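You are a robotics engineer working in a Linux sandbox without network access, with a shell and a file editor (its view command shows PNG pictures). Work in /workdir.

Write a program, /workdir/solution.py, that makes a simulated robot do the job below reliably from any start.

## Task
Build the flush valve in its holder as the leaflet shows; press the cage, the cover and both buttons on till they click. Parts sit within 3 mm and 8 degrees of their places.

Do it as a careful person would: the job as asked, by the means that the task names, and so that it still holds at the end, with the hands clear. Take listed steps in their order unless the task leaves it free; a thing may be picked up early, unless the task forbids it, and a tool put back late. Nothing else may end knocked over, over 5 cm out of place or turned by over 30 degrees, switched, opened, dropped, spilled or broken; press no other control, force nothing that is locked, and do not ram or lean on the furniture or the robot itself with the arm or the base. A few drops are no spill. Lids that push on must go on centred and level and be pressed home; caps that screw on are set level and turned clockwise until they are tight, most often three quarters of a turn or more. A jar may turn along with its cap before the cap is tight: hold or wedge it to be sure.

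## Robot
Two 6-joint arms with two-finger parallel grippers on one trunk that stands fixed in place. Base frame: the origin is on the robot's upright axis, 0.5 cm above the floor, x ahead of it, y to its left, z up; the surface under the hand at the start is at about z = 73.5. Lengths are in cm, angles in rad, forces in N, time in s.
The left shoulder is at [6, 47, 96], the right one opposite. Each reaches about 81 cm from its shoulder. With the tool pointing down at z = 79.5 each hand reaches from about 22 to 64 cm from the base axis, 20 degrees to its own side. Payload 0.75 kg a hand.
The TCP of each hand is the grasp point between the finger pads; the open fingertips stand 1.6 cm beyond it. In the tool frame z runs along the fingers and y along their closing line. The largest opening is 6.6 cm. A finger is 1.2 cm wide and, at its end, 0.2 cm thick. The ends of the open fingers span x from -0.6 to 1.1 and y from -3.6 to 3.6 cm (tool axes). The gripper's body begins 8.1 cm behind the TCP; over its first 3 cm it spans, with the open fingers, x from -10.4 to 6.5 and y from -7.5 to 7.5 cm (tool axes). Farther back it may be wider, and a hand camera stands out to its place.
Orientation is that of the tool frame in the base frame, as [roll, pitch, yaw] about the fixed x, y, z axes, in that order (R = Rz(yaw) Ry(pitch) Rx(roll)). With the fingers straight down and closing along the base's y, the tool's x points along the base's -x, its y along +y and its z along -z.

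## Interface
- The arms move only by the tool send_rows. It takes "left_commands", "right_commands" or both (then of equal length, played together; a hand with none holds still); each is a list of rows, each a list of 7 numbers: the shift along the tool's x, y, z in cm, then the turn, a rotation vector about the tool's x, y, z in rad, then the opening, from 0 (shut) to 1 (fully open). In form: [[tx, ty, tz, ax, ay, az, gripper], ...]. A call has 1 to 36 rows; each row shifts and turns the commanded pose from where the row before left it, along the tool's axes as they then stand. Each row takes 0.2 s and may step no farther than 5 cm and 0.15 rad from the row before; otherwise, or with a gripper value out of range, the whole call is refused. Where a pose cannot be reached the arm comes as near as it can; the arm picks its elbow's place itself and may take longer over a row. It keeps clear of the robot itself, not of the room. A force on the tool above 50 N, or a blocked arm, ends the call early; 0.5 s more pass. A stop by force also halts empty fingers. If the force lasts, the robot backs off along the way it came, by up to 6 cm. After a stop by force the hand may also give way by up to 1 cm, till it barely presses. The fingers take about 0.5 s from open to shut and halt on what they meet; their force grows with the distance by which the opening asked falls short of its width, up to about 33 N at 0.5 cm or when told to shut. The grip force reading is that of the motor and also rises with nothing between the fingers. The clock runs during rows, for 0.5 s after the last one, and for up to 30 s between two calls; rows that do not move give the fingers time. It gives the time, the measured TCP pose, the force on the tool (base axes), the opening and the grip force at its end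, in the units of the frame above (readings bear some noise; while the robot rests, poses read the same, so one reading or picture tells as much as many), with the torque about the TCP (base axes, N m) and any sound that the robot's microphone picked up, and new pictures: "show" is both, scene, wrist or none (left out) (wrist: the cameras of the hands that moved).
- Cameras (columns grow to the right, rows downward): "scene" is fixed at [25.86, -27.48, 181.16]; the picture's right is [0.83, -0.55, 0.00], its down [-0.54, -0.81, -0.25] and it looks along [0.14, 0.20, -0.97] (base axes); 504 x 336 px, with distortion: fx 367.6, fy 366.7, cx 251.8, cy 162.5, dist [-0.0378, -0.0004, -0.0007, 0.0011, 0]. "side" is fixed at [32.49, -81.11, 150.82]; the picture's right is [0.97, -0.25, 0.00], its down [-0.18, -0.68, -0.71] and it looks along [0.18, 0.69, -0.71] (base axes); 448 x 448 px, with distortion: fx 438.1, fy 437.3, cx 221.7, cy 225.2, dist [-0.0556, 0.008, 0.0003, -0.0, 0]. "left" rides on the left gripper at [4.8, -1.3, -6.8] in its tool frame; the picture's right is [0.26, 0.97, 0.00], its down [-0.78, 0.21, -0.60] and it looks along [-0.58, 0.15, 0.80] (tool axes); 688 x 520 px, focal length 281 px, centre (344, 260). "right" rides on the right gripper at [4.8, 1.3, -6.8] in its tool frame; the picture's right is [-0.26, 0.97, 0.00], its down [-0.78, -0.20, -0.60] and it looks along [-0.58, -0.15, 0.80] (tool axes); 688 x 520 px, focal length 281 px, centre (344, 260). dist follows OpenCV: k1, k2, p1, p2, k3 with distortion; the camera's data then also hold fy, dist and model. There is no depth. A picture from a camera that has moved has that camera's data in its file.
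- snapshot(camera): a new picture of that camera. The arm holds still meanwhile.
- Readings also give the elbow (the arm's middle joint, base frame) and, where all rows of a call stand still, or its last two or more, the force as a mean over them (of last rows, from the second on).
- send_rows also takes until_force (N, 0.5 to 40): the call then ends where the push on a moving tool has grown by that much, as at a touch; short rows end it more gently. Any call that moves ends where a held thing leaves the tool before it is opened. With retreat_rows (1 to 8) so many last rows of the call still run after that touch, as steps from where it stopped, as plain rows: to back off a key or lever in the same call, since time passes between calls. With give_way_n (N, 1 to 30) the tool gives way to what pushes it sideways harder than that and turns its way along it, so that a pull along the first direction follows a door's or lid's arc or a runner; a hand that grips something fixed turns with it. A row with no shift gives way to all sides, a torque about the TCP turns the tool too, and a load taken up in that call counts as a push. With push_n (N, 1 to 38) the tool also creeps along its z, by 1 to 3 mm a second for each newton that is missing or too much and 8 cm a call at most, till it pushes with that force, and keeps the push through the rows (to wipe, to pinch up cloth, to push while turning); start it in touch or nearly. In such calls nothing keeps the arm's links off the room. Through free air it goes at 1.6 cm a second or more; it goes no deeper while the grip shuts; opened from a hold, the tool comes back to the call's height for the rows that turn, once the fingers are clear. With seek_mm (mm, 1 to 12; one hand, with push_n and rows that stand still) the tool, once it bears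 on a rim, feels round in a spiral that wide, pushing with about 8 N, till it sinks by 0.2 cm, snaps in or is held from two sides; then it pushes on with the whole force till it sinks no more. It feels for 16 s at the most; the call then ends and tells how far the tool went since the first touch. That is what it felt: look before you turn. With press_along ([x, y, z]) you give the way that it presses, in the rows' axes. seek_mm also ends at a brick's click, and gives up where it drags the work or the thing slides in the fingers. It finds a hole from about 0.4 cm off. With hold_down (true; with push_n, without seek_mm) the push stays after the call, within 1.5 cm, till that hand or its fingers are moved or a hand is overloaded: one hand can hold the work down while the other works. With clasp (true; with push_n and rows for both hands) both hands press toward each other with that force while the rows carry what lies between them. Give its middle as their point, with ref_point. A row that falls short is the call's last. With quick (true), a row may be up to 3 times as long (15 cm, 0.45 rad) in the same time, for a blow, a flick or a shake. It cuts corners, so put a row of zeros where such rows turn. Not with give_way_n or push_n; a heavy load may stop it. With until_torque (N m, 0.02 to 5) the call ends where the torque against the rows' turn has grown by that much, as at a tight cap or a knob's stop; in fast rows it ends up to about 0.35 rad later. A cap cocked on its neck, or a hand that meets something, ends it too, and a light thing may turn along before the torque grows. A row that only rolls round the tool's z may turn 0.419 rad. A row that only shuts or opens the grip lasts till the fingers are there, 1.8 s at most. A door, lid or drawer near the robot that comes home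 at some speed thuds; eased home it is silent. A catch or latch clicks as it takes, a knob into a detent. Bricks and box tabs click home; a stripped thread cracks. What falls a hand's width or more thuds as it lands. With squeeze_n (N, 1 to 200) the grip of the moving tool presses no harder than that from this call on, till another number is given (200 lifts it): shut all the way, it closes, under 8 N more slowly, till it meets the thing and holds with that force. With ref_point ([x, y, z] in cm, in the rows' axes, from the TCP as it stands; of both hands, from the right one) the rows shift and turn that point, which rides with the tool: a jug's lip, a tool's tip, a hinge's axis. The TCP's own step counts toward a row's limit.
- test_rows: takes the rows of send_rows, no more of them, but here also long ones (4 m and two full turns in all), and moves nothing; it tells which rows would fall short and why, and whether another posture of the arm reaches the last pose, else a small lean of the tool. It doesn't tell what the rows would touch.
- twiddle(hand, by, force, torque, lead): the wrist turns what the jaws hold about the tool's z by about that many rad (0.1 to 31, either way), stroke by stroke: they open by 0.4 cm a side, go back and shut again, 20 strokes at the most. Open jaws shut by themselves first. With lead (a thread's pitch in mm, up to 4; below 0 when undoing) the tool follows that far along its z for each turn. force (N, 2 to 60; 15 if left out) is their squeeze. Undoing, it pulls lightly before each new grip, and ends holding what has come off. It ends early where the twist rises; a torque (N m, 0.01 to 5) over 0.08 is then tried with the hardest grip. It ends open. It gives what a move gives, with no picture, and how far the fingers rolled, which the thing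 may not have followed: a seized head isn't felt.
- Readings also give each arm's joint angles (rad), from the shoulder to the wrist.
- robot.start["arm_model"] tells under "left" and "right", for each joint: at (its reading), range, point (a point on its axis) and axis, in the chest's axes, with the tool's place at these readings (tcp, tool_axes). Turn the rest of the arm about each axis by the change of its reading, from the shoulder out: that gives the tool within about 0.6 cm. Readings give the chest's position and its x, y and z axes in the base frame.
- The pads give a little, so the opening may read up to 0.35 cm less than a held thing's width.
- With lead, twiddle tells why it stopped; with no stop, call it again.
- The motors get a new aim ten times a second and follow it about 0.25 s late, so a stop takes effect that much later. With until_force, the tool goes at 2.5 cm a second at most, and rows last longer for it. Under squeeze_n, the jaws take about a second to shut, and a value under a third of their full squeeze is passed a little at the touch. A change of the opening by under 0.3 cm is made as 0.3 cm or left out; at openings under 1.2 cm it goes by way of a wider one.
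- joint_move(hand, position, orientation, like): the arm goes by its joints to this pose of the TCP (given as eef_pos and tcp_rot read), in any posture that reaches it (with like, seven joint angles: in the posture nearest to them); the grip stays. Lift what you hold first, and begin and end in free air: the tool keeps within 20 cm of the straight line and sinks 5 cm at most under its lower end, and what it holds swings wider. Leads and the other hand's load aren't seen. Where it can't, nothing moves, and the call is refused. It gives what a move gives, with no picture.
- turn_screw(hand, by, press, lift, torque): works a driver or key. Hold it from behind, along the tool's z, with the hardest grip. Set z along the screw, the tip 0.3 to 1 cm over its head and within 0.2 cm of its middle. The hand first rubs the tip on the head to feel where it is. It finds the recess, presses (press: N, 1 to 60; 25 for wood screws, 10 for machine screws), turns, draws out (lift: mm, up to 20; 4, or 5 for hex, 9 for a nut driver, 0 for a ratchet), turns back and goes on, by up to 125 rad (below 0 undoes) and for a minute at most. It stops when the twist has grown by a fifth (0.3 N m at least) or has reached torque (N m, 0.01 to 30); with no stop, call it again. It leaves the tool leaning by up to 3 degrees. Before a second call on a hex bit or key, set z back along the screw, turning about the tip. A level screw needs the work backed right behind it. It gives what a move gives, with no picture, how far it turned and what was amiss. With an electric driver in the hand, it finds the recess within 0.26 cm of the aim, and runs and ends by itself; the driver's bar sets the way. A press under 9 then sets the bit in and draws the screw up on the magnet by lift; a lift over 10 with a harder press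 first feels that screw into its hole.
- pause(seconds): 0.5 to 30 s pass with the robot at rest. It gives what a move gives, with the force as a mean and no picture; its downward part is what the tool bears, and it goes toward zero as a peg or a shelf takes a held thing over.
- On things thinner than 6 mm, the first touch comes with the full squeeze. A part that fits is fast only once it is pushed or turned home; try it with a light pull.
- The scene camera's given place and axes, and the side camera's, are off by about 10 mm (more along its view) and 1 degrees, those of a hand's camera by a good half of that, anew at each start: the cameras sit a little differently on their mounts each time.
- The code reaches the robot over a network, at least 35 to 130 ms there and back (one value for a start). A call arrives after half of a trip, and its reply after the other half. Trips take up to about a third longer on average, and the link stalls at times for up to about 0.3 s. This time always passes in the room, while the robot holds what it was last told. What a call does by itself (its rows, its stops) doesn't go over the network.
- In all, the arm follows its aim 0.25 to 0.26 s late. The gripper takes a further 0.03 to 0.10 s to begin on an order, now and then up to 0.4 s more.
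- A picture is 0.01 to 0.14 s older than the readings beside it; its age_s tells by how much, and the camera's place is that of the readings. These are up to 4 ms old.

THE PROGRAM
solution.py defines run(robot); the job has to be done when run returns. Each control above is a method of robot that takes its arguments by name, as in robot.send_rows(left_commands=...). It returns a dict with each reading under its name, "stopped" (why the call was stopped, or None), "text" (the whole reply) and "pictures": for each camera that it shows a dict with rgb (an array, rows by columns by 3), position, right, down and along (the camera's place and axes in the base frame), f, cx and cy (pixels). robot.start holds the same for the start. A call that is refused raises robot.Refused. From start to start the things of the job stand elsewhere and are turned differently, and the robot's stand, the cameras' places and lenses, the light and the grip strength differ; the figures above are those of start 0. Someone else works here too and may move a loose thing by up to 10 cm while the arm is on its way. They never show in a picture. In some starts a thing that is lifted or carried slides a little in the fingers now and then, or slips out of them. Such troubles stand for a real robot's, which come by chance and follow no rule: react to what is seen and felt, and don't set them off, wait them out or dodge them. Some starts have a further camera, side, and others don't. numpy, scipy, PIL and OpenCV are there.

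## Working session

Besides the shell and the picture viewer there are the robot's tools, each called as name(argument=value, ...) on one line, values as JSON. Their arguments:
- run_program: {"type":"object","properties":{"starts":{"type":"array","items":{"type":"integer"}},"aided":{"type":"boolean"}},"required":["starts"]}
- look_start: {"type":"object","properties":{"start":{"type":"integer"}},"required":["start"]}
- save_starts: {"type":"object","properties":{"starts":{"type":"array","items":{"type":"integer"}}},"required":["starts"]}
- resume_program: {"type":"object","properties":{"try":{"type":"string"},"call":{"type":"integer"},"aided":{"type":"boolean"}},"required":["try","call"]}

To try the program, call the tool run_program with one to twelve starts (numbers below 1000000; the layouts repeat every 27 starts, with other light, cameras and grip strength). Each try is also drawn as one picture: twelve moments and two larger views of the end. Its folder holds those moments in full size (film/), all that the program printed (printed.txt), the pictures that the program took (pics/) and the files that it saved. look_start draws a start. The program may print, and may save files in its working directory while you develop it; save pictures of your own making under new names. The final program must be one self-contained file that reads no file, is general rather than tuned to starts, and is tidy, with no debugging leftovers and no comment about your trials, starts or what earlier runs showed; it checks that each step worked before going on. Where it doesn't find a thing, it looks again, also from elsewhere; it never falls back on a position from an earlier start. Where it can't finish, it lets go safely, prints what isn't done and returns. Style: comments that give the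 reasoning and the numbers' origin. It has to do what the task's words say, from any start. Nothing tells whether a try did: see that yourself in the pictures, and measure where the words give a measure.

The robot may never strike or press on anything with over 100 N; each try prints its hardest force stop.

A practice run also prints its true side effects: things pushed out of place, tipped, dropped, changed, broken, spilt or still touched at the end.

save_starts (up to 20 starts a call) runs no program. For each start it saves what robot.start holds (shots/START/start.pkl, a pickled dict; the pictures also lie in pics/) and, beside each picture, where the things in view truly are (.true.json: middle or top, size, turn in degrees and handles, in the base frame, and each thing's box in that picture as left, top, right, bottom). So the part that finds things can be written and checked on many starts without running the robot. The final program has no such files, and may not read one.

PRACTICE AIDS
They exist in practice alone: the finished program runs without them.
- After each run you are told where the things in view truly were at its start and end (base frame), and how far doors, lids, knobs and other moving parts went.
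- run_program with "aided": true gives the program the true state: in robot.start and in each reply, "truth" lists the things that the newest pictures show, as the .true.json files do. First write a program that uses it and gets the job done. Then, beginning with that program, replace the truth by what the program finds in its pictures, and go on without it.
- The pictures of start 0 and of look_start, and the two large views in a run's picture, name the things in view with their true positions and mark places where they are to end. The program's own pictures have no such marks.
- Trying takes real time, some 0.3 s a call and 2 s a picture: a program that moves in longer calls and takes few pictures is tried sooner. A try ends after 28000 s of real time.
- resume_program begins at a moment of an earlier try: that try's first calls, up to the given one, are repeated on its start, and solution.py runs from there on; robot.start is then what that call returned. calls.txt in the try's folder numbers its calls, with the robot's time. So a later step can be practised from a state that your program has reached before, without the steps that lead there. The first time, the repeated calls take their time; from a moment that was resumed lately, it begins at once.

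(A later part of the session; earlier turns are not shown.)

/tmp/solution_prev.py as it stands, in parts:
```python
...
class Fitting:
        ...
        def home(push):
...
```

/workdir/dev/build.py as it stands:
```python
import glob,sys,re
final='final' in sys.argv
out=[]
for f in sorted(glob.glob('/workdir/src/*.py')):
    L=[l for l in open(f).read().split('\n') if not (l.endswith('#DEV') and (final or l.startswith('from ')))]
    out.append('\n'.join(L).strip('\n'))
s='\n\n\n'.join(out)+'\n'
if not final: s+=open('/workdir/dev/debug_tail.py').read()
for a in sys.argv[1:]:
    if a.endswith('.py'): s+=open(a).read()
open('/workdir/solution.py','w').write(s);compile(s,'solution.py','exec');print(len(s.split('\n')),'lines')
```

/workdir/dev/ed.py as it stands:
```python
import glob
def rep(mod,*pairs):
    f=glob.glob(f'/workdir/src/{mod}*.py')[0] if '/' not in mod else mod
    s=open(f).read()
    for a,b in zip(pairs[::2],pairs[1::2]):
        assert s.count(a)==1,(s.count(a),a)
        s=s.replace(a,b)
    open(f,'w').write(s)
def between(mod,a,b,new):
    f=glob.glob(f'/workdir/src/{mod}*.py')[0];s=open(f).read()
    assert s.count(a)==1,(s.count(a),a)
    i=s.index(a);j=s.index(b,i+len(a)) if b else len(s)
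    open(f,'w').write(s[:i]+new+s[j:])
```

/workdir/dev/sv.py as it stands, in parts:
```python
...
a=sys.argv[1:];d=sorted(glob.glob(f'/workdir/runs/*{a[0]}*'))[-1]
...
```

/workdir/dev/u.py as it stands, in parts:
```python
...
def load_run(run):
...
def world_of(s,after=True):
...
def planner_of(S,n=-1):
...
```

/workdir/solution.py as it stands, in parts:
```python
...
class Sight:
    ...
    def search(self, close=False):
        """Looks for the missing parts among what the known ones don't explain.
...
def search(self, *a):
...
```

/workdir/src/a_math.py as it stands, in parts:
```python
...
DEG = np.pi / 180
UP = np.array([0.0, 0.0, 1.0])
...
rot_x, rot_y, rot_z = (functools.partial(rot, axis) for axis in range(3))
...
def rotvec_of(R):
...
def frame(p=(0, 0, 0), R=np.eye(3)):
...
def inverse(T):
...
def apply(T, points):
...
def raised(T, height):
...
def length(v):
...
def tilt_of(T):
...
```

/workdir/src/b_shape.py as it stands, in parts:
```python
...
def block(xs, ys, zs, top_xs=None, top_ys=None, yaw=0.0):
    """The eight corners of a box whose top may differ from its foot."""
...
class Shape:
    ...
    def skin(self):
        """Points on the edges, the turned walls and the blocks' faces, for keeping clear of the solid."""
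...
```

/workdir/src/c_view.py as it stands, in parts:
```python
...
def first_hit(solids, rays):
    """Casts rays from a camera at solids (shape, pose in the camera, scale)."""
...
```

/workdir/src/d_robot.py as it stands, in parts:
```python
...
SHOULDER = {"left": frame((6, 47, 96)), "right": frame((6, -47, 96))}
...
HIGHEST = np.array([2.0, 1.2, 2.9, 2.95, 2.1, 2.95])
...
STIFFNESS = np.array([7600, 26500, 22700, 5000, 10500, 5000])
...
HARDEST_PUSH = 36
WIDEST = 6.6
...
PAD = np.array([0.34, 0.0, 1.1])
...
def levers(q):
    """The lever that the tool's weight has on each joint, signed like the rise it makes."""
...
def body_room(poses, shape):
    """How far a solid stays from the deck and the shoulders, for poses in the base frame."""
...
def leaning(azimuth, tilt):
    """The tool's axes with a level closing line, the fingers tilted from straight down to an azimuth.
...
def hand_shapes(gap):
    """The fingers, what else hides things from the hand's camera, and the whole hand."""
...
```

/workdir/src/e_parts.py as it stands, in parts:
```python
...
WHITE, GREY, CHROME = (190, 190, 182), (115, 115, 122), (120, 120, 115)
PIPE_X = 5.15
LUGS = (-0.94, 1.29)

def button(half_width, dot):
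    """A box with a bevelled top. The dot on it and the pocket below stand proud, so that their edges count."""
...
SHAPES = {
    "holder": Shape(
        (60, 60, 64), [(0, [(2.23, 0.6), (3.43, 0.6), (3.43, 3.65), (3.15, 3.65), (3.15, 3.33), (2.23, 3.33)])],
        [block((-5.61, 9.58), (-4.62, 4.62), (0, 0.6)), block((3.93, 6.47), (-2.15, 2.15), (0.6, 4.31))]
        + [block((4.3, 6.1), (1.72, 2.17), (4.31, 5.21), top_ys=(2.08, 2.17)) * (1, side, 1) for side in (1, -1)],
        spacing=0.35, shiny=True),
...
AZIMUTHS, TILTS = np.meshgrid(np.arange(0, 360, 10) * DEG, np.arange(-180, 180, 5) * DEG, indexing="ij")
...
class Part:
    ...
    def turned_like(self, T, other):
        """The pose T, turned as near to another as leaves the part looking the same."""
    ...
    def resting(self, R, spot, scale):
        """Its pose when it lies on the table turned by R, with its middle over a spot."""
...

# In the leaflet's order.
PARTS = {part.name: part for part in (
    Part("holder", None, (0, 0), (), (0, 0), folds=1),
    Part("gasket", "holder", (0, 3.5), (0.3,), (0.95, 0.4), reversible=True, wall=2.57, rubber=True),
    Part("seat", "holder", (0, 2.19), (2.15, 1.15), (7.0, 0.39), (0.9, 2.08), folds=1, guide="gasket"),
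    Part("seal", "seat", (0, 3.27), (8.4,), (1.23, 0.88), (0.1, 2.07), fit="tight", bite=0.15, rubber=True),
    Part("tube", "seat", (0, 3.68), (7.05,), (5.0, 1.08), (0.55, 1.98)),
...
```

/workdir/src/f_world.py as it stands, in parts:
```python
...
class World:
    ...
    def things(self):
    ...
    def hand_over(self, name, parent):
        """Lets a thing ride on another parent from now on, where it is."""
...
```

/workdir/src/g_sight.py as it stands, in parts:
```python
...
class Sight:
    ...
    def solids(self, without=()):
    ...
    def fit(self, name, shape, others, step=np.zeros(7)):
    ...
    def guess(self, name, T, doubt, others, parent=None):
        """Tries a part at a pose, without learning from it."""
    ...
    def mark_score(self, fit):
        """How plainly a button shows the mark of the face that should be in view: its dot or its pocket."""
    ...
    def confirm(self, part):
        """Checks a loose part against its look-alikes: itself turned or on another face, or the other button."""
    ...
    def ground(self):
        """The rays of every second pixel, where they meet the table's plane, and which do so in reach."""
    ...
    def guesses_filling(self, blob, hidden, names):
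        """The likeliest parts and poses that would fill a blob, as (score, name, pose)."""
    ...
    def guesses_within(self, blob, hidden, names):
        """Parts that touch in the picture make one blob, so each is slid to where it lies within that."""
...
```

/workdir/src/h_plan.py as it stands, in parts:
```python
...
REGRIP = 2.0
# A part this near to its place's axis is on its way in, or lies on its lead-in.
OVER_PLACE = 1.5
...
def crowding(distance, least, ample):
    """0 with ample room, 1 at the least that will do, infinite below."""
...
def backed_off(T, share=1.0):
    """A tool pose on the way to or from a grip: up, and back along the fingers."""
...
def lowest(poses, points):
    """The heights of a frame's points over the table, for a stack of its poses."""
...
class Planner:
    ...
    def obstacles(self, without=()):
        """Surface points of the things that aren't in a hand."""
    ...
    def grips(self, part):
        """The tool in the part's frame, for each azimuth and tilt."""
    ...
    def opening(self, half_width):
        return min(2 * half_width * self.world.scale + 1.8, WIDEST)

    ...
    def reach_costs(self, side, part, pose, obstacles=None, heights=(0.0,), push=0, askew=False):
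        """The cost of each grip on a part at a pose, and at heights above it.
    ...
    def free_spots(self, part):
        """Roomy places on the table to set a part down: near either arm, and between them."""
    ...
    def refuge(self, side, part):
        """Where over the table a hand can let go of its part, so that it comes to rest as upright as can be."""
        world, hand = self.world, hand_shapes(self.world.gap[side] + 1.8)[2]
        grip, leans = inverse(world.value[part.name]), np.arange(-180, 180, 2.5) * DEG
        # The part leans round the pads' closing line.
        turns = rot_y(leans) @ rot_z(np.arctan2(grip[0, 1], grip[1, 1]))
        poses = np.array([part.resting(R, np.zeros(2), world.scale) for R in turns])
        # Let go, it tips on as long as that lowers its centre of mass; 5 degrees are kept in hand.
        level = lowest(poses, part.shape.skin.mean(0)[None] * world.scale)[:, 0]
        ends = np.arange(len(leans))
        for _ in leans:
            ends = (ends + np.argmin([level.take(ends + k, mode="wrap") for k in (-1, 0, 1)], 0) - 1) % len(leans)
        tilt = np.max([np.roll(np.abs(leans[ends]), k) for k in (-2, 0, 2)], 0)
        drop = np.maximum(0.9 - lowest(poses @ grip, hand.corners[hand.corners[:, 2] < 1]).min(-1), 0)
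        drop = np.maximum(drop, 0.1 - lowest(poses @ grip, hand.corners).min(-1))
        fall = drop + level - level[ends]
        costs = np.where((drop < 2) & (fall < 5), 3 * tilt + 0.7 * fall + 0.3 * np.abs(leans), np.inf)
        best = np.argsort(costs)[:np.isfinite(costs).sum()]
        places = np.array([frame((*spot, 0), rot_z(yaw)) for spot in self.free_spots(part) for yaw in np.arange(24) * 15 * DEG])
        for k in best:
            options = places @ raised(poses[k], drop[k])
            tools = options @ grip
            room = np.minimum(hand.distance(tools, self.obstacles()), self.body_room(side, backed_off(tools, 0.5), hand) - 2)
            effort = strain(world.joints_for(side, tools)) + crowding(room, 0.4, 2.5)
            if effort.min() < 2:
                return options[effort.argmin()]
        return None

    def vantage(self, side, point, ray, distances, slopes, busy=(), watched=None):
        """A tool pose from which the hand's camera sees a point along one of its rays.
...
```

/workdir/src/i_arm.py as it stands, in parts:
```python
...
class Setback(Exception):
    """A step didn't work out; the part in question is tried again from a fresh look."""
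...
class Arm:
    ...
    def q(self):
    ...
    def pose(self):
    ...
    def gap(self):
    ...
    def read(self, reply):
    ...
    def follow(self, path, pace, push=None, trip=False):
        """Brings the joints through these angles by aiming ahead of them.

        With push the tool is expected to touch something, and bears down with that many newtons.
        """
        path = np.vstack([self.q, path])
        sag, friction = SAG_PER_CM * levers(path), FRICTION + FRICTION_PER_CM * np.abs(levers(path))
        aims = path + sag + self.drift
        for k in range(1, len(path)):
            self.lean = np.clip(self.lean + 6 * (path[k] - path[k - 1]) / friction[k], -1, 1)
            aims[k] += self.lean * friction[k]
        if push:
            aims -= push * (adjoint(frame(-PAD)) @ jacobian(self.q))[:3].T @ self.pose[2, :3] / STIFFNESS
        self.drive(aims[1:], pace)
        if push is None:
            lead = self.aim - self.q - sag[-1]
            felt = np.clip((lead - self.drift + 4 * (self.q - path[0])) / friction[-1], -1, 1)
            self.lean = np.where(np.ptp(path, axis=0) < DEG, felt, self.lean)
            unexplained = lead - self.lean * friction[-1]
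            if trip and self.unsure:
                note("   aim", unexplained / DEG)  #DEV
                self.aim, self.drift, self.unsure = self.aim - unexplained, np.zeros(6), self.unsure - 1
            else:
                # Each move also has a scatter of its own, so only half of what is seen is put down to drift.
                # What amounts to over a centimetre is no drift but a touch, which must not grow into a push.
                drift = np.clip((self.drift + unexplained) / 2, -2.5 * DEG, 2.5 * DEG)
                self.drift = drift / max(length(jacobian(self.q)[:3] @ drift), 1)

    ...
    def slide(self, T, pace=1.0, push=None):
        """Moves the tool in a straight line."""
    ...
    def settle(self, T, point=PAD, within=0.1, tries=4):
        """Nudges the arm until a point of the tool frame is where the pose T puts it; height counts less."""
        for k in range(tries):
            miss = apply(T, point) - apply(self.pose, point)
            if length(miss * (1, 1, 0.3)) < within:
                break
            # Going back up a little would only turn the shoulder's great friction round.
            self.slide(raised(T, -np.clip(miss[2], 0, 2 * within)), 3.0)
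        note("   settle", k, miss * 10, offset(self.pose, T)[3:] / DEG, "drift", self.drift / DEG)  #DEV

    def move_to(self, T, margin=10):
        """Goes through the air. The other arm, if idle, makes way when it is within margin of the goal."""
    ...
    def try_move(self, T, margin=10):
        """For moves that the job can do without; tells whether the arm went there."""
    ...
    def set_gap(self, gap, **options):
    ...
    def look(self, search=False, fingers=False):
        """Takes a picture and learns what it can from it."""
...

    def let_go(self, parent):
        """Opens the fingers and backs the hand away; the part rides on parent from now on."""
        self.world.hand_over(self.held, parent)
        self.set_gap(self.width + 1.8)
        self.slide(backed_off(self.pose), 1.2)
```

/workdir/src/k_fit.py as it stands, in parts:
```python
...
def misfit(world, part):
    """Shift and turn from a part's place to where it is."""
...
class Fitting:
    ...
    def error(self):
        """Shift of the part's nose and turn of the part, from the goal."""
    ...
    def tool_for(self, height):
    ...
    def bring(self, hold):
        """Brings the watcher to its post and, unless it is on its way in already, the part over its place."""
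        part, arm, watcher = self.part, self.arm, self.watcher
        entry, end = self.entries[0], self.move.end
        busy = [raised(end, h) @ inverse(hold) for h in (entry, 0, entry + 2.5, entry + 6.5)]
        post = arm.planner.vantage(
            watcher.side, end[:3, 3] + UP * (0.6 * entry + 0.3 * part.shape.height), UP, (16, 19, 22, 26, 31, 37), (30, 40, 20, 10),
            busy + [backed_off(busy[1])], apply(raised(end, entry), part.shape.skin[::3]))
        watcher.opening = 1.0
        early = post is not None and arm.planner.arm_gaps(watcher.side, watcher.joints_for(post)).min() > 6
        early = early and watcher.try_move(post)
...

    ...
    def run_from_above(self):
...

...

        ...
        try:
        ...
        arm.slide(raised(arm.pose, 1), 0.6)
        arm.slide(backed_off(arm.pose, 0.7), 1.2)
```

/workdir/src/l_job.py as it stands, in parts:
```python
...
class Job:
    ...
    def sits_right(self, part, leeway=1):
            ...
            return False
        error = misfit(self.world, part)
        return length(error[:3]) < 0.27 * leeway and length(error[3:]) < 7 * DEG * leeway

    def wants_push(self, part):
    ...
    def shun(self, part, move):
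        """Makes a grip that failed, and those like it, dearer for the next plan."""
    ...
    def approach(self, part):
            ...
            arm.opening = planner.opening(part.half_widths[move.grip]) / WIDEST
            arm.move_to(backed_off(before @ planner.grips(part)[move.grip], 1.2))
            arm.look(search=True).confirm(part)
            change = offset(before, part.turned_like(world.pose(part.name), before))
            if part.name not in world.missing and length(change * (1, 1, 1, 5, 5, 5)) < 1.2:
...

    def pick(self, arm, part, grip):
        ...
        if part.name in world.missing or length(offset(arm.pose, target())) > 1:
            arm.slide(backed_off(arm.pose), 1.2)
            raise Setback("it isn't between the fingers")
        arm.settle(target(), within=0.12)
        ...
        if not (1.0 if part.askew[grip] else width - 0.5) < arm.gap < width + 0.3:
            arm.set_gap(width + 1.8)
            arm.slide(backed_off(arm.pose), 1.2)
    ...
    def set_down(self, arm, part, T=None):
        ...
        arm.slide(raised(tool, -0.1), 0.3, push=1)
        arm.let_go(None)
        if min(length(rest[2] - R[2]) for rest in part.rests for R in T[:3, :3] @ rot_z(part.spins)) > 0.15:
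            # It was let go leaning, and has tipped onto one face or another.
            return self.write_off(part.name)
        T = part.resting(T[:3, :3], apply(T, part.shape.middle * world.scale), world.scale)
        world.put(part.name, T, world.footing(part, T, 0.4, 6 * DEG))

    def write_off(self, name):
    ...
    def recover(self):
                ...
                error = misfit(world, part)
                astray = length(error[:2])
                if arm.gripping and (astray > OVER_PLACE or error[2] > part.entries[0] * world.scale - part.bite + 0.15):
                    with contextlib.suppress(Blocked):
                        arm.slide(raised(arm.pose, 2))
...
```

```bash
cd /workdir && cat > /tmp/e.py <<'E'
from ed import *
rep('i', """    def let_go(self, parent):
        \"\"\"Opens the fingers and backs the hand away; the part rides on parent from now on.\"\"\"
        self.world.hand_over(self.held, parent)
        self.set_gap(self.width + 1.8)
        self.slide(backed_off(self.pose), 1.2)
""", """    def back_off(self, share=1.0):
        \"\"\"Draws the hand up and back along the fingers; where the joints don't allow that, the shoulder lifts it.\"\"\"
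        try:
            self.slide(backed_off(self.pose, share), 1.2)
        except Blocked:
            self.follow(self.q - np.outer((1, 2, 3, 4), np.eye(6)[1]) * DEG, 1.2)

    def let_go(self, parent):
        \"\"\"Opens the fingers and backs the hand away; the part rides on parent from now on.\"\"\"
        self.world.hand_over(self.held, parent)
        self.set_gap(self.width + 1.8)
        self.back_off()
""")
rep('k', """        arm.slide(backed_off(arm.pose, 0.7), 1.2)""", """        arm.back_off(0.7)""")
rep('l', """            arm.slide(backed_off(arm.pose), 1.2)
            raise Setback("it isn't""", """            arm.back_off()
            raise Setback("it isn't""", """            arm.slide(backed_off(arm.pose), 1.2)
            world.missing""", """            arm.back_off()
            world.missing""",
"""            arm.move_to(backed_off(before @ planner.grips(part)[move.grip], 1.2))
            arm.look(search=True).confirm(part)
""", """            if not arm.try_move(backed_off(before @ planner.grips(part)[move.grip], 1.2)):
                # Either end of the way may be the tight one.
                self.shun(part, move)
                arm.back_off(0.5)
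                raise Setback("the way to it is blocked")
            arm.look(search=True).confirm(part)
""",
"""                    arm.let_go(None)
                    self.write_off(part.name)

    def complete""", """                    arm.let_go(None)
                    # It has fallen, so the search for it begins on the table below.
                    T = world.pose(part.name)
                    world.value[part.name] = part.resting(T[:3, :3], apply(T, part.shape.middle), world.scale)
                    self.write_off(part.name)

    def complete""")
rep('h', """        costs = np.where((drop < 2) & (fall < 5),""", """        # Hard parts would bounce from higher up.
        costs = np.where((drop < 2 + 2 * part.rubber) & (fall < 5 + part.rubber),""")
E
dev/py /tmp/e.py; cat > /tmp/t.py <<'E'
from u import *
for run in ('029_start201','029_start216','029_start219'):
  d,S,C=load_run(run)
  for s in S:
    w=world_of(s)
    if w.parent['seal'] in SHOULDER and s['camera'].startswith(w.parent['seal']) and w.gap[w.parent['seal']]>3:
        T=w.pose('seal')
        if T[2,2]<-0.8:
            pl=planner_of(S,s['n']);R=pl.refuge(w.parent['seal'],PARTS['seal'])
            print(s['n'],'refuge tilt',round(tilt_of(R)/DEG),'low',lowest(R,SHAPES['seal'].points*w.scale).min().round(1),'tool tilt',round(180-tilt_of(R@inverse(w.value['seal']))/DEG),end=' ')
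        else: print('was',round(tilt_of(T)/DEG))
E
dev/py /tmp/t.py
```

```text
75 refuge tilt 72 low 2.3 tool tilt 70 76 refuge tilt 72 low 2.4 tool tilt 70 79 refuge tilt 72 low 2.6 tool tilt 71 80 refuge tilt 72 low 2.6 tool tilt 71 83 refuge tilt 72 low 2.2 tool tilt 70 84 refuge tilt 72 low 2.3 tool tilt 70 87 refuge tilt 72 low 2.2 tool tilt 69 88 refuge tilt 72 low 2.3 tool tilt 69 91 refuge tilt 72 low 2.3 tool tilt 70 92 refuge tilt 72 low 2.4 tool tilt 70 95 refuge tilt 72 low 1.8 tool tilt 68 96 refuge tilt 72 low 3.3 tool tilt 74 99 refuge tilt 72 low 2.0 tool tilt 69 100 refuge tilt 72 low 2.2 tool tilt 70 103 refuge tilt 72 low 1.9 tool tilt 67 was 72
70 refuge tilt 72 low 1.7 tool tilt 67 74 refuge tilt 72 low 2.1 tool tilt 69 75 refuge tilt 72 low 2.1 tool tilt 69 78 refuge tilt 72 low 2.1 tool tilt 70 79 refuge tilt 72 low 2.2 tool tilt 70 82 refuge tilt 72 low 2.5 tool tilt 71 83 refuge tilt 72 low 2.6 tool tilt 71 86 refuge tilt 72 low 2.3 tool tilt 70 87 refuge tilt 72 low 2.4 tool tilt 71 90 refuge tilt 72 low 1.8 tool tilt 67 was 72
73 refuge tilt 72 low 2.3 tool tilt 70 74 refuge tilt 72 low 2.3 tool tilt 70 77 refuge tilt 72 low 2.2 tool tilt 69 78 refuge tilt 72 low 2.2 tool tilt 69 81 refuge tilt 72 low 2.2 tool tilt 70 82 refuge tilt 72 low 2.2 tool tilt 70 85 refuge tilt 72 low 1.7 tool tilt 66 was 72
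```

```bash
cd /workdir && cat > /tmp/e.py <<'E'
from ed import *
rep('l', """                    # It has fallen, so the search for it begins on the table below.
                    T = world.pose(part.name)
                    world.value[part.name] = part.resting(T[:3, :3], apply(T, part.shape.middle), world.scale)
""", "")
E
dev/py /tmp/e.py; W=130 dev/lg 029_start216 232 258 'aim|settle'; W=130 dev/lg 029_start218 160 170 'aim|settle';  grep -h -A12 "plan seal .* tilt [34]" runs/02[3-7]_*/log.txt | grep " gap " | awk '{printf "%.2f ", $3-$5}'
```

```text
234 #94 l 4
236 gap 1.35 expected 1.80 10.00
238 #95 l 7 seal:0.45/3.1
238 refit in hand 0.58 2.91
238 in hand change [-1.7 -8.6 0.1 -1.3 0.9 -0. ] 1.35
240 !! {'stopped': 'stopped in row 14 (left hand): the held thing left the tool; the commanded pose is now the measured one', 'sto
240 SETBACK seal the left arm fell short (stopped in row 14 (left hand): the held thing left the tool; the commanded pose is now t
243 #96 l 6 seal:0.24/2.0
244 #97 r 8 small button:0.35/1.2 seal:0.09/0.4
244 choose [2.4 3.4 4.9 3.4 2.2 2.2 2. 1.8 1.6 1.2 1.4 1.2 1.4 1.3 2.1 1.8 2.6 2.9 3. 3.1 3. 2.8 2.6 2.1]
244 choose [2.8 2.6 2.3 2.4 2.6 2.7 4.2 4.3 3.7 3.9 4. 3.8 2.5 2.2 2.2 2.3 2.4 2.1 3.2 3.2 3.7 3.8 3.5 3.6 2.6 1.9 2.5 2.2 2.2 2.1
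244 placed [2.3 5.8] [-1. 0.1 -8.3 1.6 7.4 -0.1]
247 #98 r 7
250 #99 l 9 seal:0.34/1.8
252 #100 l 1
254 #101 r 2
256 #102 l 12
256 found [('seal', 1.27)] missing set() 0.19
256 plan seal right tilt 45 stops 0 costs 1.65 4.69
258 #103 r 4
164 gap 1.29 expected 1.72 9.50
166 #75 l 6 seal:0.59/1.1
166 in hand change [0.1 -0.9 -0. -1.3 -0.3 -0. ] 1.29
169 #76 l 6 seal:0.52/0.6
170 #77 r 10 seal:0.74/1.5 funnel:0.45/5.5
170 error [ 2.9 -0.5 108.9 -0.5 -0.1 -0. ] [ 3.2 -0.6 109. -0.6 0. 0. ]
-0.01 -0.05 -0.24 -0.06 -0.06 -0.12 -0.03 -0.04 -0.06 -0.11 -0.08 -0.08 -0.08 -0.01 -0.10 -0.01 -0.05 -0.01 -0.06 -0.02 -0.11 -0.01 -0.14 -0.04 -0.05 -0.05 -0.04 -0.08 -0.01 -0.05 -0.03 -0.04 -0.16 -0.08 0.00 -0.06 -0.01 -0.43 -0.03 -0.03 -0.08 -0.10 -0.05 -0.04 -0.02 -0.08 -0.10 -0.10 -0.02 -0.12 -0.05 
```

```bash
cd /workdir && python3 dev/sv.py 029_start216 93 94 95 96 97 seal -s310 && cp /tmp/a.png /tmp/b.png && python3 dev/sv.py 029_start218 73 74 75 76 77 seal -s310 && python3 -c "
import cv2,numpy as np
cv2.imwrite('/tmp/a.png',np.vstack([cv2.imread('/tmp/b.png'),cv2.imread('/tmp/a.png')]))"; W=130 dev/lg 029_start216 228 236
```

```text
228 #92 r 8 seal:0.08/0.5
228 found [('seal', 1.22)] missing set() 0.20
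228 plan seal left tilt 45 stops 0 costs 1.66 4.78
231 #93 l 8
232 settle 0 [-0.8 -1.4 -3.4] [0.1 -0. -0.4] drift [0.2 -0. 0.1 0.4 0.1 -0.4]
234 #94 l 4
235 settle 1 [0.5 0.3 1.6] [0. -0.1 0.4] drift [0.2 -0.3 0.6 0.4 -0. 0.1]
236 gap 1.35 expected 1.80 10.00
```

View /tmp/a.png

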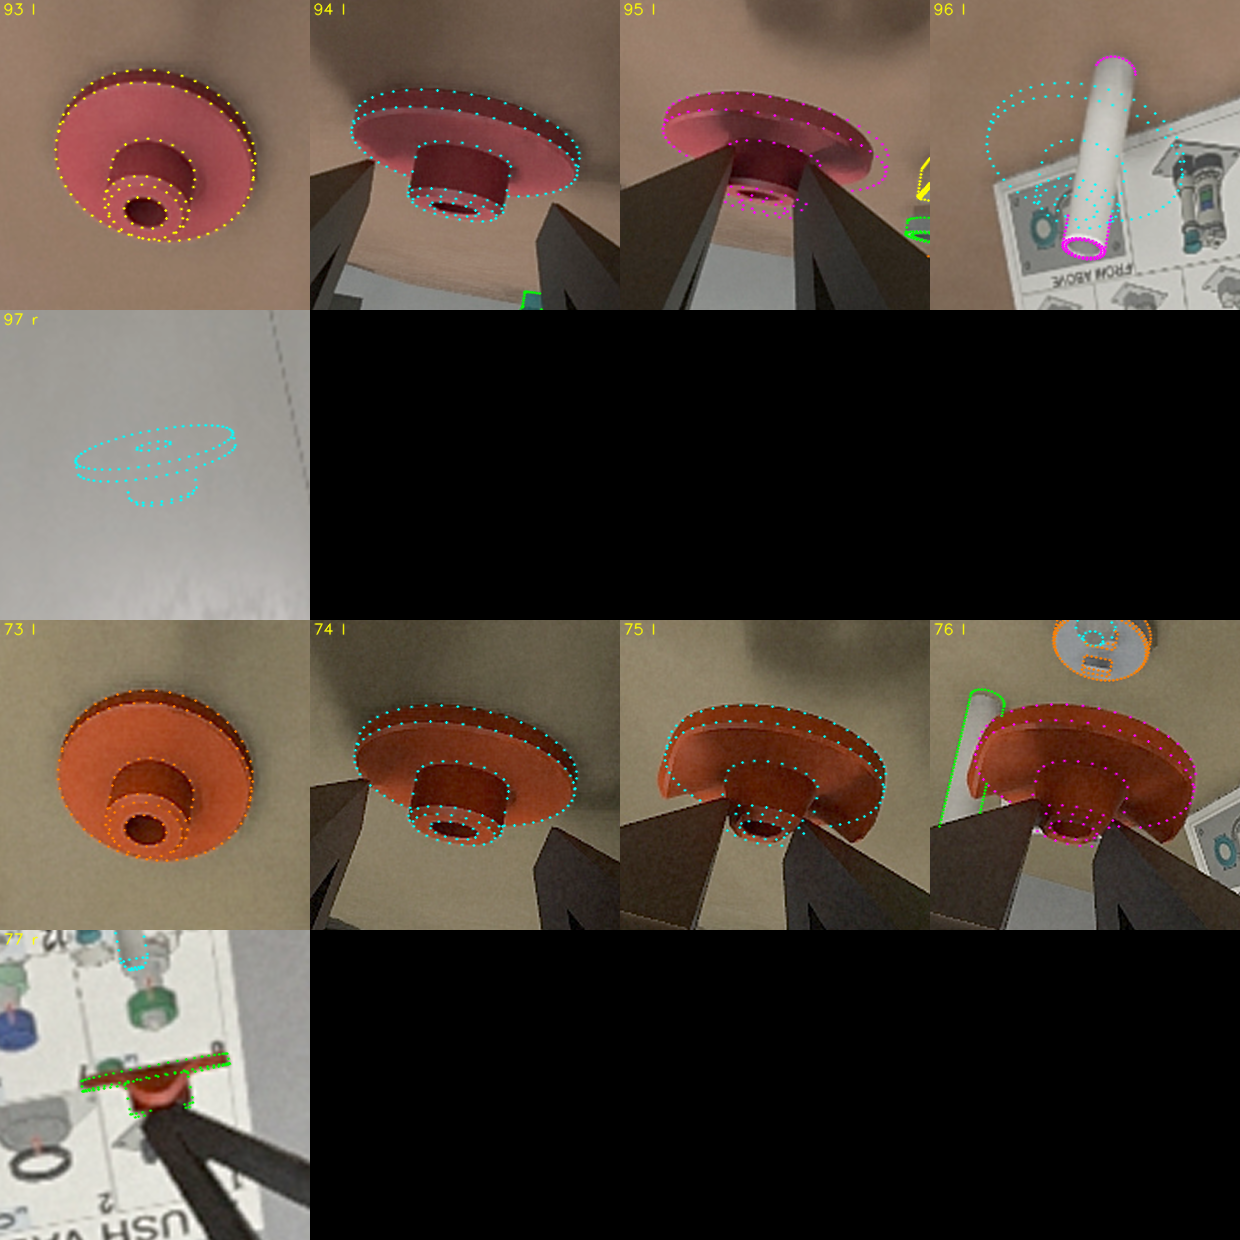

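```bash
cd /workdir && sed -i 's/        for k in range(tries):/        for _ in range(tries):/; s/note("   settle", k, miss/note("   settle", _, miss/' src/i_arm.py && python3 dev/build.py final && cat > dev/lint.py <<'E'
import ast,collections,builtins,re
src=open('/workdir/solution.py').read();t=ast.parse(src)
loads=collections.Counter(n.id for n in ast.walk(t) if isinstance(n,ast.Name) and isinstance(n.ctx,ast.Load))
attrs=collections.Counter(n.attr for n in ast.walk(t) if isinstance(n,ast.Attribute) and isinstance(n.ctx,ast.Load))
glob=set(dir(builtins))
for n in t.body:
    for m in ([n] if isinstance(n,(ast.FunctionDef,ast.ClassDef)) else ast.walk(n)):
        name=getattr(m,'name',None) if not isinstance(m,ast.alias) else (m.asname or m.name)
        if isinstance(m,ast.Name) and isinstance(m.ctx,ast.Store): name=m.id
        if name:
            glob.add(name)
            if not loads[name]: print('unused global',name)
for f in ast.walk(t):
    if isinstance(f,ast.FunctionDef):
        if not attrs[f.name] and not loads[f.name] and not f.name.startswith('__'): print('unused def',f.name)
        st={n.id for n in ast.walk(f) if isinstance(n,ast.Name) and isinstance(n.ctx,ast.Store)}|{a.arg for a in ast.walk(f) if isinstance(a,ast.arg)}|{n.name for n in ast.walk(f) if isinstance(n,(ast.FunctionDef,ast.ExceptHandler)) and n is not f}
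        ld={n.id for n in ast.walk(f) if isinstance(n,ast.Name) and isinstance(n.ctx,ast.Load)}
        if st-ld-{'_','self',None}: print('unused local',f.name,st-ld-{'_','self',None})
        if f.col_offset<=4 and ld-st-glob: print('undefined',f.name,ld-st-glob)
    if isinstance(f,ast.Attribute) and isinstance(f.ctx,ast.Store) and not attrs[f.attr]: print('unused attr',f.attr)
L=src.split('\n');print('longest',sorted(map(len,L))[-30:])
for i,l in enumerate(L):
    if re.search(r'DEV|note\(|truth|pickle|open\(',l): print(i,l)
E
python3 dev/lint.py; awk 'length>120 {print NR": "$0}' solution.py
```

```text
2385 lines
longest [119, 119, 120, 120, 120, 120, 121, 121, 121, 121, 121, 122, 123, 123, 124, 125, 125, 125, 125, 125, 126, 126, 126, 127, 128, 128, 128, 131, 132, 134]
663:         + [block((x - 0.31, x + 0.31), (-0.79, 0.79), (1.59, 2.28), (x - 0.20, x + 0.20), (-0.79, 0.79)) for x in LUGS]),
1040:         inner, outer = np.log(cv2.remap(self.picture.rgb, pixels.astype(np.float32), None, cv2.INTER_LINEAR).mean(-1) + 8)
1063:             return fit.merit + 0.06 * (tilt_of(pose) < 0.1) + 0.04 * (pose is T) + (self.mark_score(fit) if kind.boxy else 0)
1181:         return np.sum(hit & inside) / (np.sum((hit & shown) | inside) + 0.5 * np.sum(hit & ~shown & ~before_backdrop)), T
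1220:                         guesses.append((values[:, best].mean() - odd - 0.1 * (k > 0) - 0.3 * max(1 - area / blob.sum(), 0),
1246:                 guesses = self.guesses_filling(blob, hidden, unseen) + (self.guesses_within(blob, hidden, unseen) if close else [])
1256:                 self.riddles = [np.median(self.ground[1][blob], 0) for blob, _, whole in blobs for _ in range(1 + whole)]
1336:         return frame(part.grip_points * self.world.scale, leaning(AZIMUTHS, TILTS)) @ frame(part.aside * self.world.scale - PAD)
1361:         costs += crowding(HIGHEST[1] - (q[0] - push * levers(q[0]) / STIFFNESS)[..., 1], 2 * DEG, 6 * DEG) if push else 0
1457:         end = stops[route[0]] if route else goal @ frame(R=rot_z(AZIMUTHS[turns[turned[(slice(None), *first)].argmin()], 0]))
1463:         costs = penalties + [self.reach_costs(side, part.from_above, T, obstacles, push=HARDEST_PUSH) for side in SHOULDER]
1484:         costs = np.where((drop < 2 + 2 * part.rubber) & (fall < 5 + part.rubber), 3 * tilt + 0.7 * fall + 0.3 * np.abs(leans), np.inf)
1486:         places = np.array([frame((*spot, 0), rot_z(yaw)) for spot in self.free_spots(part) for yaw in np.arange(24) * 15 * DEG])
1490:             room = np.minimum(hand.distance(tools, self.obstacles()), self.body_room(side, backed_off(tools, 0.5), hand) - 2)
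1504:         azimuth, tilt, distance = (a.ravel() for a in np.meshgrid(bearing + np.arange(-75, 76, 15) * DEG, slopes, distances))
1522:             costs[k] += 4 * np.mean(first_hit([(s, back @ T, scale) for s, T, scale in solids], apply(back, watched))[0] < 0.9)
1526:         """Joint angles from here to a goal, if it is free: all turn evenly, and the shoulder lifts the hand over things."""
1654:         effort = np.r_[0, np.cumsum(1e-6 + np.max([length(steps[:, :3, 3]) / pace, length(rotvec_of(steps[:, :3, :3])) / 0.12,
1979:             watcher.side, end[:3, 3] + UP * (0.6 * entry + 0.3 * part.shape.height), UP, (16, 19, 22, 26, 31, 37), (30, 40, 20, 10),
2027:             arm.settle(self.tool_for(min(entry + 0.35, self.height)), apply(self.world.value[self.part.name], self.nose), 0.1)
2080:             return part.turned_like(world.pose(part.name), self.move.end) @ arm.planner.grips(part.from_above)[self.move.grip]
2131:         return length(error[:2]) < 0.2 and error[2] < part.entries[-1] * self.world.scale - 0.25 and length(error[3:]) < 6 * DEG
2237:                 fits = [[sight.guess(name, P, doubt, sight.solids({name}), part.carrier) for sight in sights] for P in poses]
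2303:                 if arm.gripping and (astray > OVER_PLACE or error[2] > part.entries[0] * world.scale - part.bite + 0.15):
```

```bash
cd /workdir && cat > /tmp/e.py <<'E'
from ed import *
rep('e', """        + [block((x - 0.31, x + 0.31), (-0.79, 0.79), (1.59, 2.28), (x - 0.20, x + 0.20), (-0.79, 0.79)) for x in LUGS]),""",
"""        + [block((x - 0.31, x + 0.31), (-0.79, 0.79), (1.59, 2.28), (x - 0.20, x + 0.20)) for x in LUGS]),""",
"""PIPE_X = 5.15
LUGS""", """# Where along x the overflow pipe stands, and the cover's lugs for the big and the small button.
PIPE_X = 5.15
LUGS""",
"""# In the leaflet's order.
""", """# In the leaflet's order. Places and entries follow from stacking the shapes above; grips lie
# high enough for the fingers to clear the part's neighbours once it is home.
""")
rep('g', """        inner, outer = np.log(cv2.remap(self.picture.rgb, pixels.astype(np.float32), None, cv2.INTER_LINEAR).mean(-1) + 8)
""", """        rgb = cv2.remap(self.picture.rgb, pixels.astype(np.float32), None, cv2.INTER_LINEAR)
        inner, outer = np.log(rgb.mean(-1) + 8)
""",
"""            return fit.merit + 0.06 * (tilt_of(pose) < 0.1) + 0.04 * (pose is T) + (self.mark_score(fit) if kind.boxy else 0)
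""", """            mark = self.mark_score(fit) if kind.boxy else 0
            return fit.merit + 0.06 * (tilt_of(pose) < 0.1) + 0.04 * (pose is T) + mark
""",
"""        return np.sum(hit & inside) / (np.sum((hit & shown) | inside) + 0.5 * np.sum(hit & ~shown & ~before_backdrop)), T
""", """        union = np.sum((hit & shown) | inside) + 0.5 * np.sum(hit & ~shown & ~before_backdrop)
        return np.sum(hit & inside) / union, T
""",
"""                        guesses.append((values[:, best].mean() - odd - 0.1 * (k > 0) - 0.3 * max(1 - area / blob.sum(), 0),
                                        name, frame(spots[best]) @ T))
""", """                        score = values[:, best].mean() - odd - 0.1 * (k > 0) - 0.3 * max(1 - area / blob.sum(), 0)
                        guesses.append((score, name, frame(spots[best]) @ T))
""",
"""                guesses = self.guesses_filling(blob, hidden, unseen) + (self.guesses_within(blob, hidden, unseen) if close else [])
""", """                guesses = self.guesses_filling(blob, hidden, unseen)
                if close:
                    guesses += self.guesses_within(blob, hidden, unseen)
""",
"""                self.riddles = [np.median(self.ground[1][blob], 0) for blob, _, whole in blobs for _ in range(1 + whole)]
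""", """                # What stays unexplained is worth a closer look, twice so if it was seen whole.
                self.riddles = [np.median(self.ground[1][blob], 0)
                                for blob, _, whole in blobs for _ in range(1 + whole)]
""")
rep('h', """        return frame(part.grip_points * self.world.scale, leaning(AZIMUTHS, TILTS)) @ frame(part.aside * self.world.scale - PAD)
""", """        scale = self.world.scale
        return frame(part.grip_points * scale, leaning(AZIMUTHS, TILTS)) @ frame(part.aside * scale - PAD)
""",
"""        return min(2 * half_width * self.world.scale + 1.8, WIDEST)""", """        return min(2 * half_width * self.world.scale + SPARE, WIDEST)""",
"hand_shapes(self.world.gap[side] + 1.8)", "hand_shapes(self.world.gap[side] + SPARE)",
"""# A part this near to""", """# Open fingers stand this much wider than their part: several times the arm's scatter on each side.
SPARE = 1.8
# A part this near to""",
"""        costs += crowding(HIGHEST[1] - (q[0] - push * levers(q[0]) / STIFFNESS)[..., 1], 2 * DEG, 6 * DEG) if push else 0
""", """        if push:
            costs += crowding(HIGHEST[1] - (q[0] - push * levers(q[0]) / STIFFNESS)[..., 1], 2 * DEG, 6 * DEG)
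""",
"""        end = stops[route[0]] if route else goal @ frame(R=rot_z(AZIMUTHS[turns[turned[(slice(None), *first)].argmin()], 0]))
""", """        spin = AZIMUTHS[turns[turned[(slice(None), *first)].argmin()], 0]
        end = stops[route[0]] if route else goal @ frame(R=rot_z(spin))
""",
"""        costs = penalties + [self.reach_costs(side, part.from_above, T, obstacles, push=HARDEST_PUSH) for side in SHOULDER]
""", """        costs = penalties + [self.reach_costs(side, part.from_above, T, obstacles, push=HARDEST_PUSH)
                             for side in SHOULDER]
""",
"""        costs = np.where((drop < 2 + 2 * part.rubber) & (fall < 5 + part.rubber), 3 * tilt""", """        gentle = (drop < 2 + 2 * part.rubber) & (fall < 5 + part.rubber)
        costs = np.where(gentle, 3 * tilt""",
"""        places = np.array([frame((*spot, 0), rot_z(yaw)) for spot in self.free_spots(part) for yaw in np.arange(24) * 15 * DEG])
""", """        places = np.array([frame((*spot, 0), rot_z(yaw))
                           for spot in self.free_spots(part) for yaw in np.arange(24) * 15 * DEG])
""",
"""            room = np.minimum(hand.distance(tools, self.obstacles()), self.body_room(side, backed_off(tools, 0.5), hand) - 2)
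""", """            room = np.minimum(hand.distance(tools, self.obstacles()),
                              self.body_room(side, backed_off(tools, 0.5), hand) - 2)
""",
"""        azimuth, tilt, distance = (a.ravel() for a in np.meshgrid(bearing + np.arange(-75, 76, 15) * DEG, slopes, distances))
""", """        azimuths = bearing + np.arange(-75, 76, 15) * DEG
        azimuth, tilt, distance = (a.ravel() for a in np.meshgrid(azimuths, slopes, distances))
""",
"""            costs[k] += 4 * np.mean(first_hit([(s, back @ T, scale) for s, T, scale in solids], apply(back, watched))[0] < 0.9)
""", """            hidden = first_hit([(s, back @ T, scale) for s, T, scale in solids], apply(back, watched))[0] < 0.9
            costs[k] += 4 * hidden.mean()
""",
'''        """Joint angles from here to a goal, if it is free: all turn evenly, and the shoulder lifts the hand over things."""
''', '''        """Joint angles from here to a goal, or None: all turn evenly, and the shoulder lifts the hand over things."""
''')
rep('i', """        effort = np.r_[0, np.cumsum(1e-6 + np.max([length(steps[:, :3, 3]) / pace, length(rotvec_of(steps[:, :3, :3])) / 0.12,
                                                   np.abs(np.diff(path, axis=0)).max(1) / 0.22], 0))]
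""", """        effort = np.max([length(steps[:, :3, 3]) / pace, length(rotvec_of(steps[:, :3, :3])) / 0.12,
                         np.abs(np.diff(path, axis=0)).max(1) / 0.22], 0)
        effort = np.r_[0, np.cumsum(1e-6 + effort)]
""", "self.set_gap(self.width + 1.8)", "self.set_gap(self.width + SPARE)")
rep('k', """        post = arm.planner.vantage(
            watcher.side, end[:3, 3] + UP * (0.6 * entry + 0.3 * part.shape.height), UP, (16, 19, 22, 26, 31, 37), (30, 40, 20, 10),
            busy + [backed_off(busy[1])], apply(raised(end, entry), part.shape.skin[::3]))
""", """        focus = end[:3, 3] + UP * (0.6 * entry + 0.3 * part.shape.height)
        post = arm.planner.vantage(watcher.side, focus, UP, (16, 19, 22, 26, 31, 37), (30, 40, 20, 10),
                                   busy + [backed_off(busy[1])], apply(raised(end, entry), part.shape.skin[::3]))
""",
"""            arm.settle(self.tool_for(min(entry + 0.35, self.height)), apply(self.world.value[self.part.name], self.nose), 0.1)
""", """            nose = apply(self.world.value[self.part.name], self.nose)
            arm.settle(self.tool_for(min(entry + 0.35, self.height)), nose)
""",
"""            return part.turned_like(world.pose(part.name), self.move.end) @ arm.planner.grips(part.from_above)[self.move.grip]
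""", """            T = part.turned_like(world.pose(part.name), self.move.end)
            return T @ arm.planner.grips(part.from_above)[self.move.grip]
""")
rep('l', """        error = misfit(self.world, part)
        return length(error[:2]) < 0.2 and error[2] < part.entries[-1] * self.world.scale - 0.25 and length(error[3:]) < 6 * DEG
""", """        error, entry = misfit(self.world, part), part.entries[-1] * self.world.scale
        return length(error[:2]) < 0.2 and error[2] < entry - 0.25 and length(error[3:]) < 6 * DEG
""", "arm.set_gap(width + 1.8)", "arm.set_gap(width + SPARE)",
"""                fits = [[sight.guess(name, P, doubt, sight.solids({name}), part.carrier) for sight in sights] for P in poses]
""", """                fits = [[s.guess(name, P, doubt, s.solids({name}), part.carrier) for s in sights] for P in poses]
""",
"""                astray = length(error[:2])
                if arm.gripping and (astray > OVER_PLACE or error[2] > part.entries[0] * world.scale - part.bite + 0.15):
""", """                astray, above = length(error[:2]), error[2] > part.entries[0] * world.scale - part.bite + 0.15
                if arm.gripping and (astray > OVER_PLACE or above):
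""")
E
dev/py /tmp/e.py; python3 dev/build.py final; python3 dev/lint.py; cp -r src bak/src_030
```

```text
2408 lines
longest [115, 115, 115, 115, 115, 115, 115, 116, 116, 116, 116, 116, 116, 116, 116, 117, 117, 117, 117, 117, 118, 118, 118, 118, 119, 119, 120, 120, 120, 120]
```

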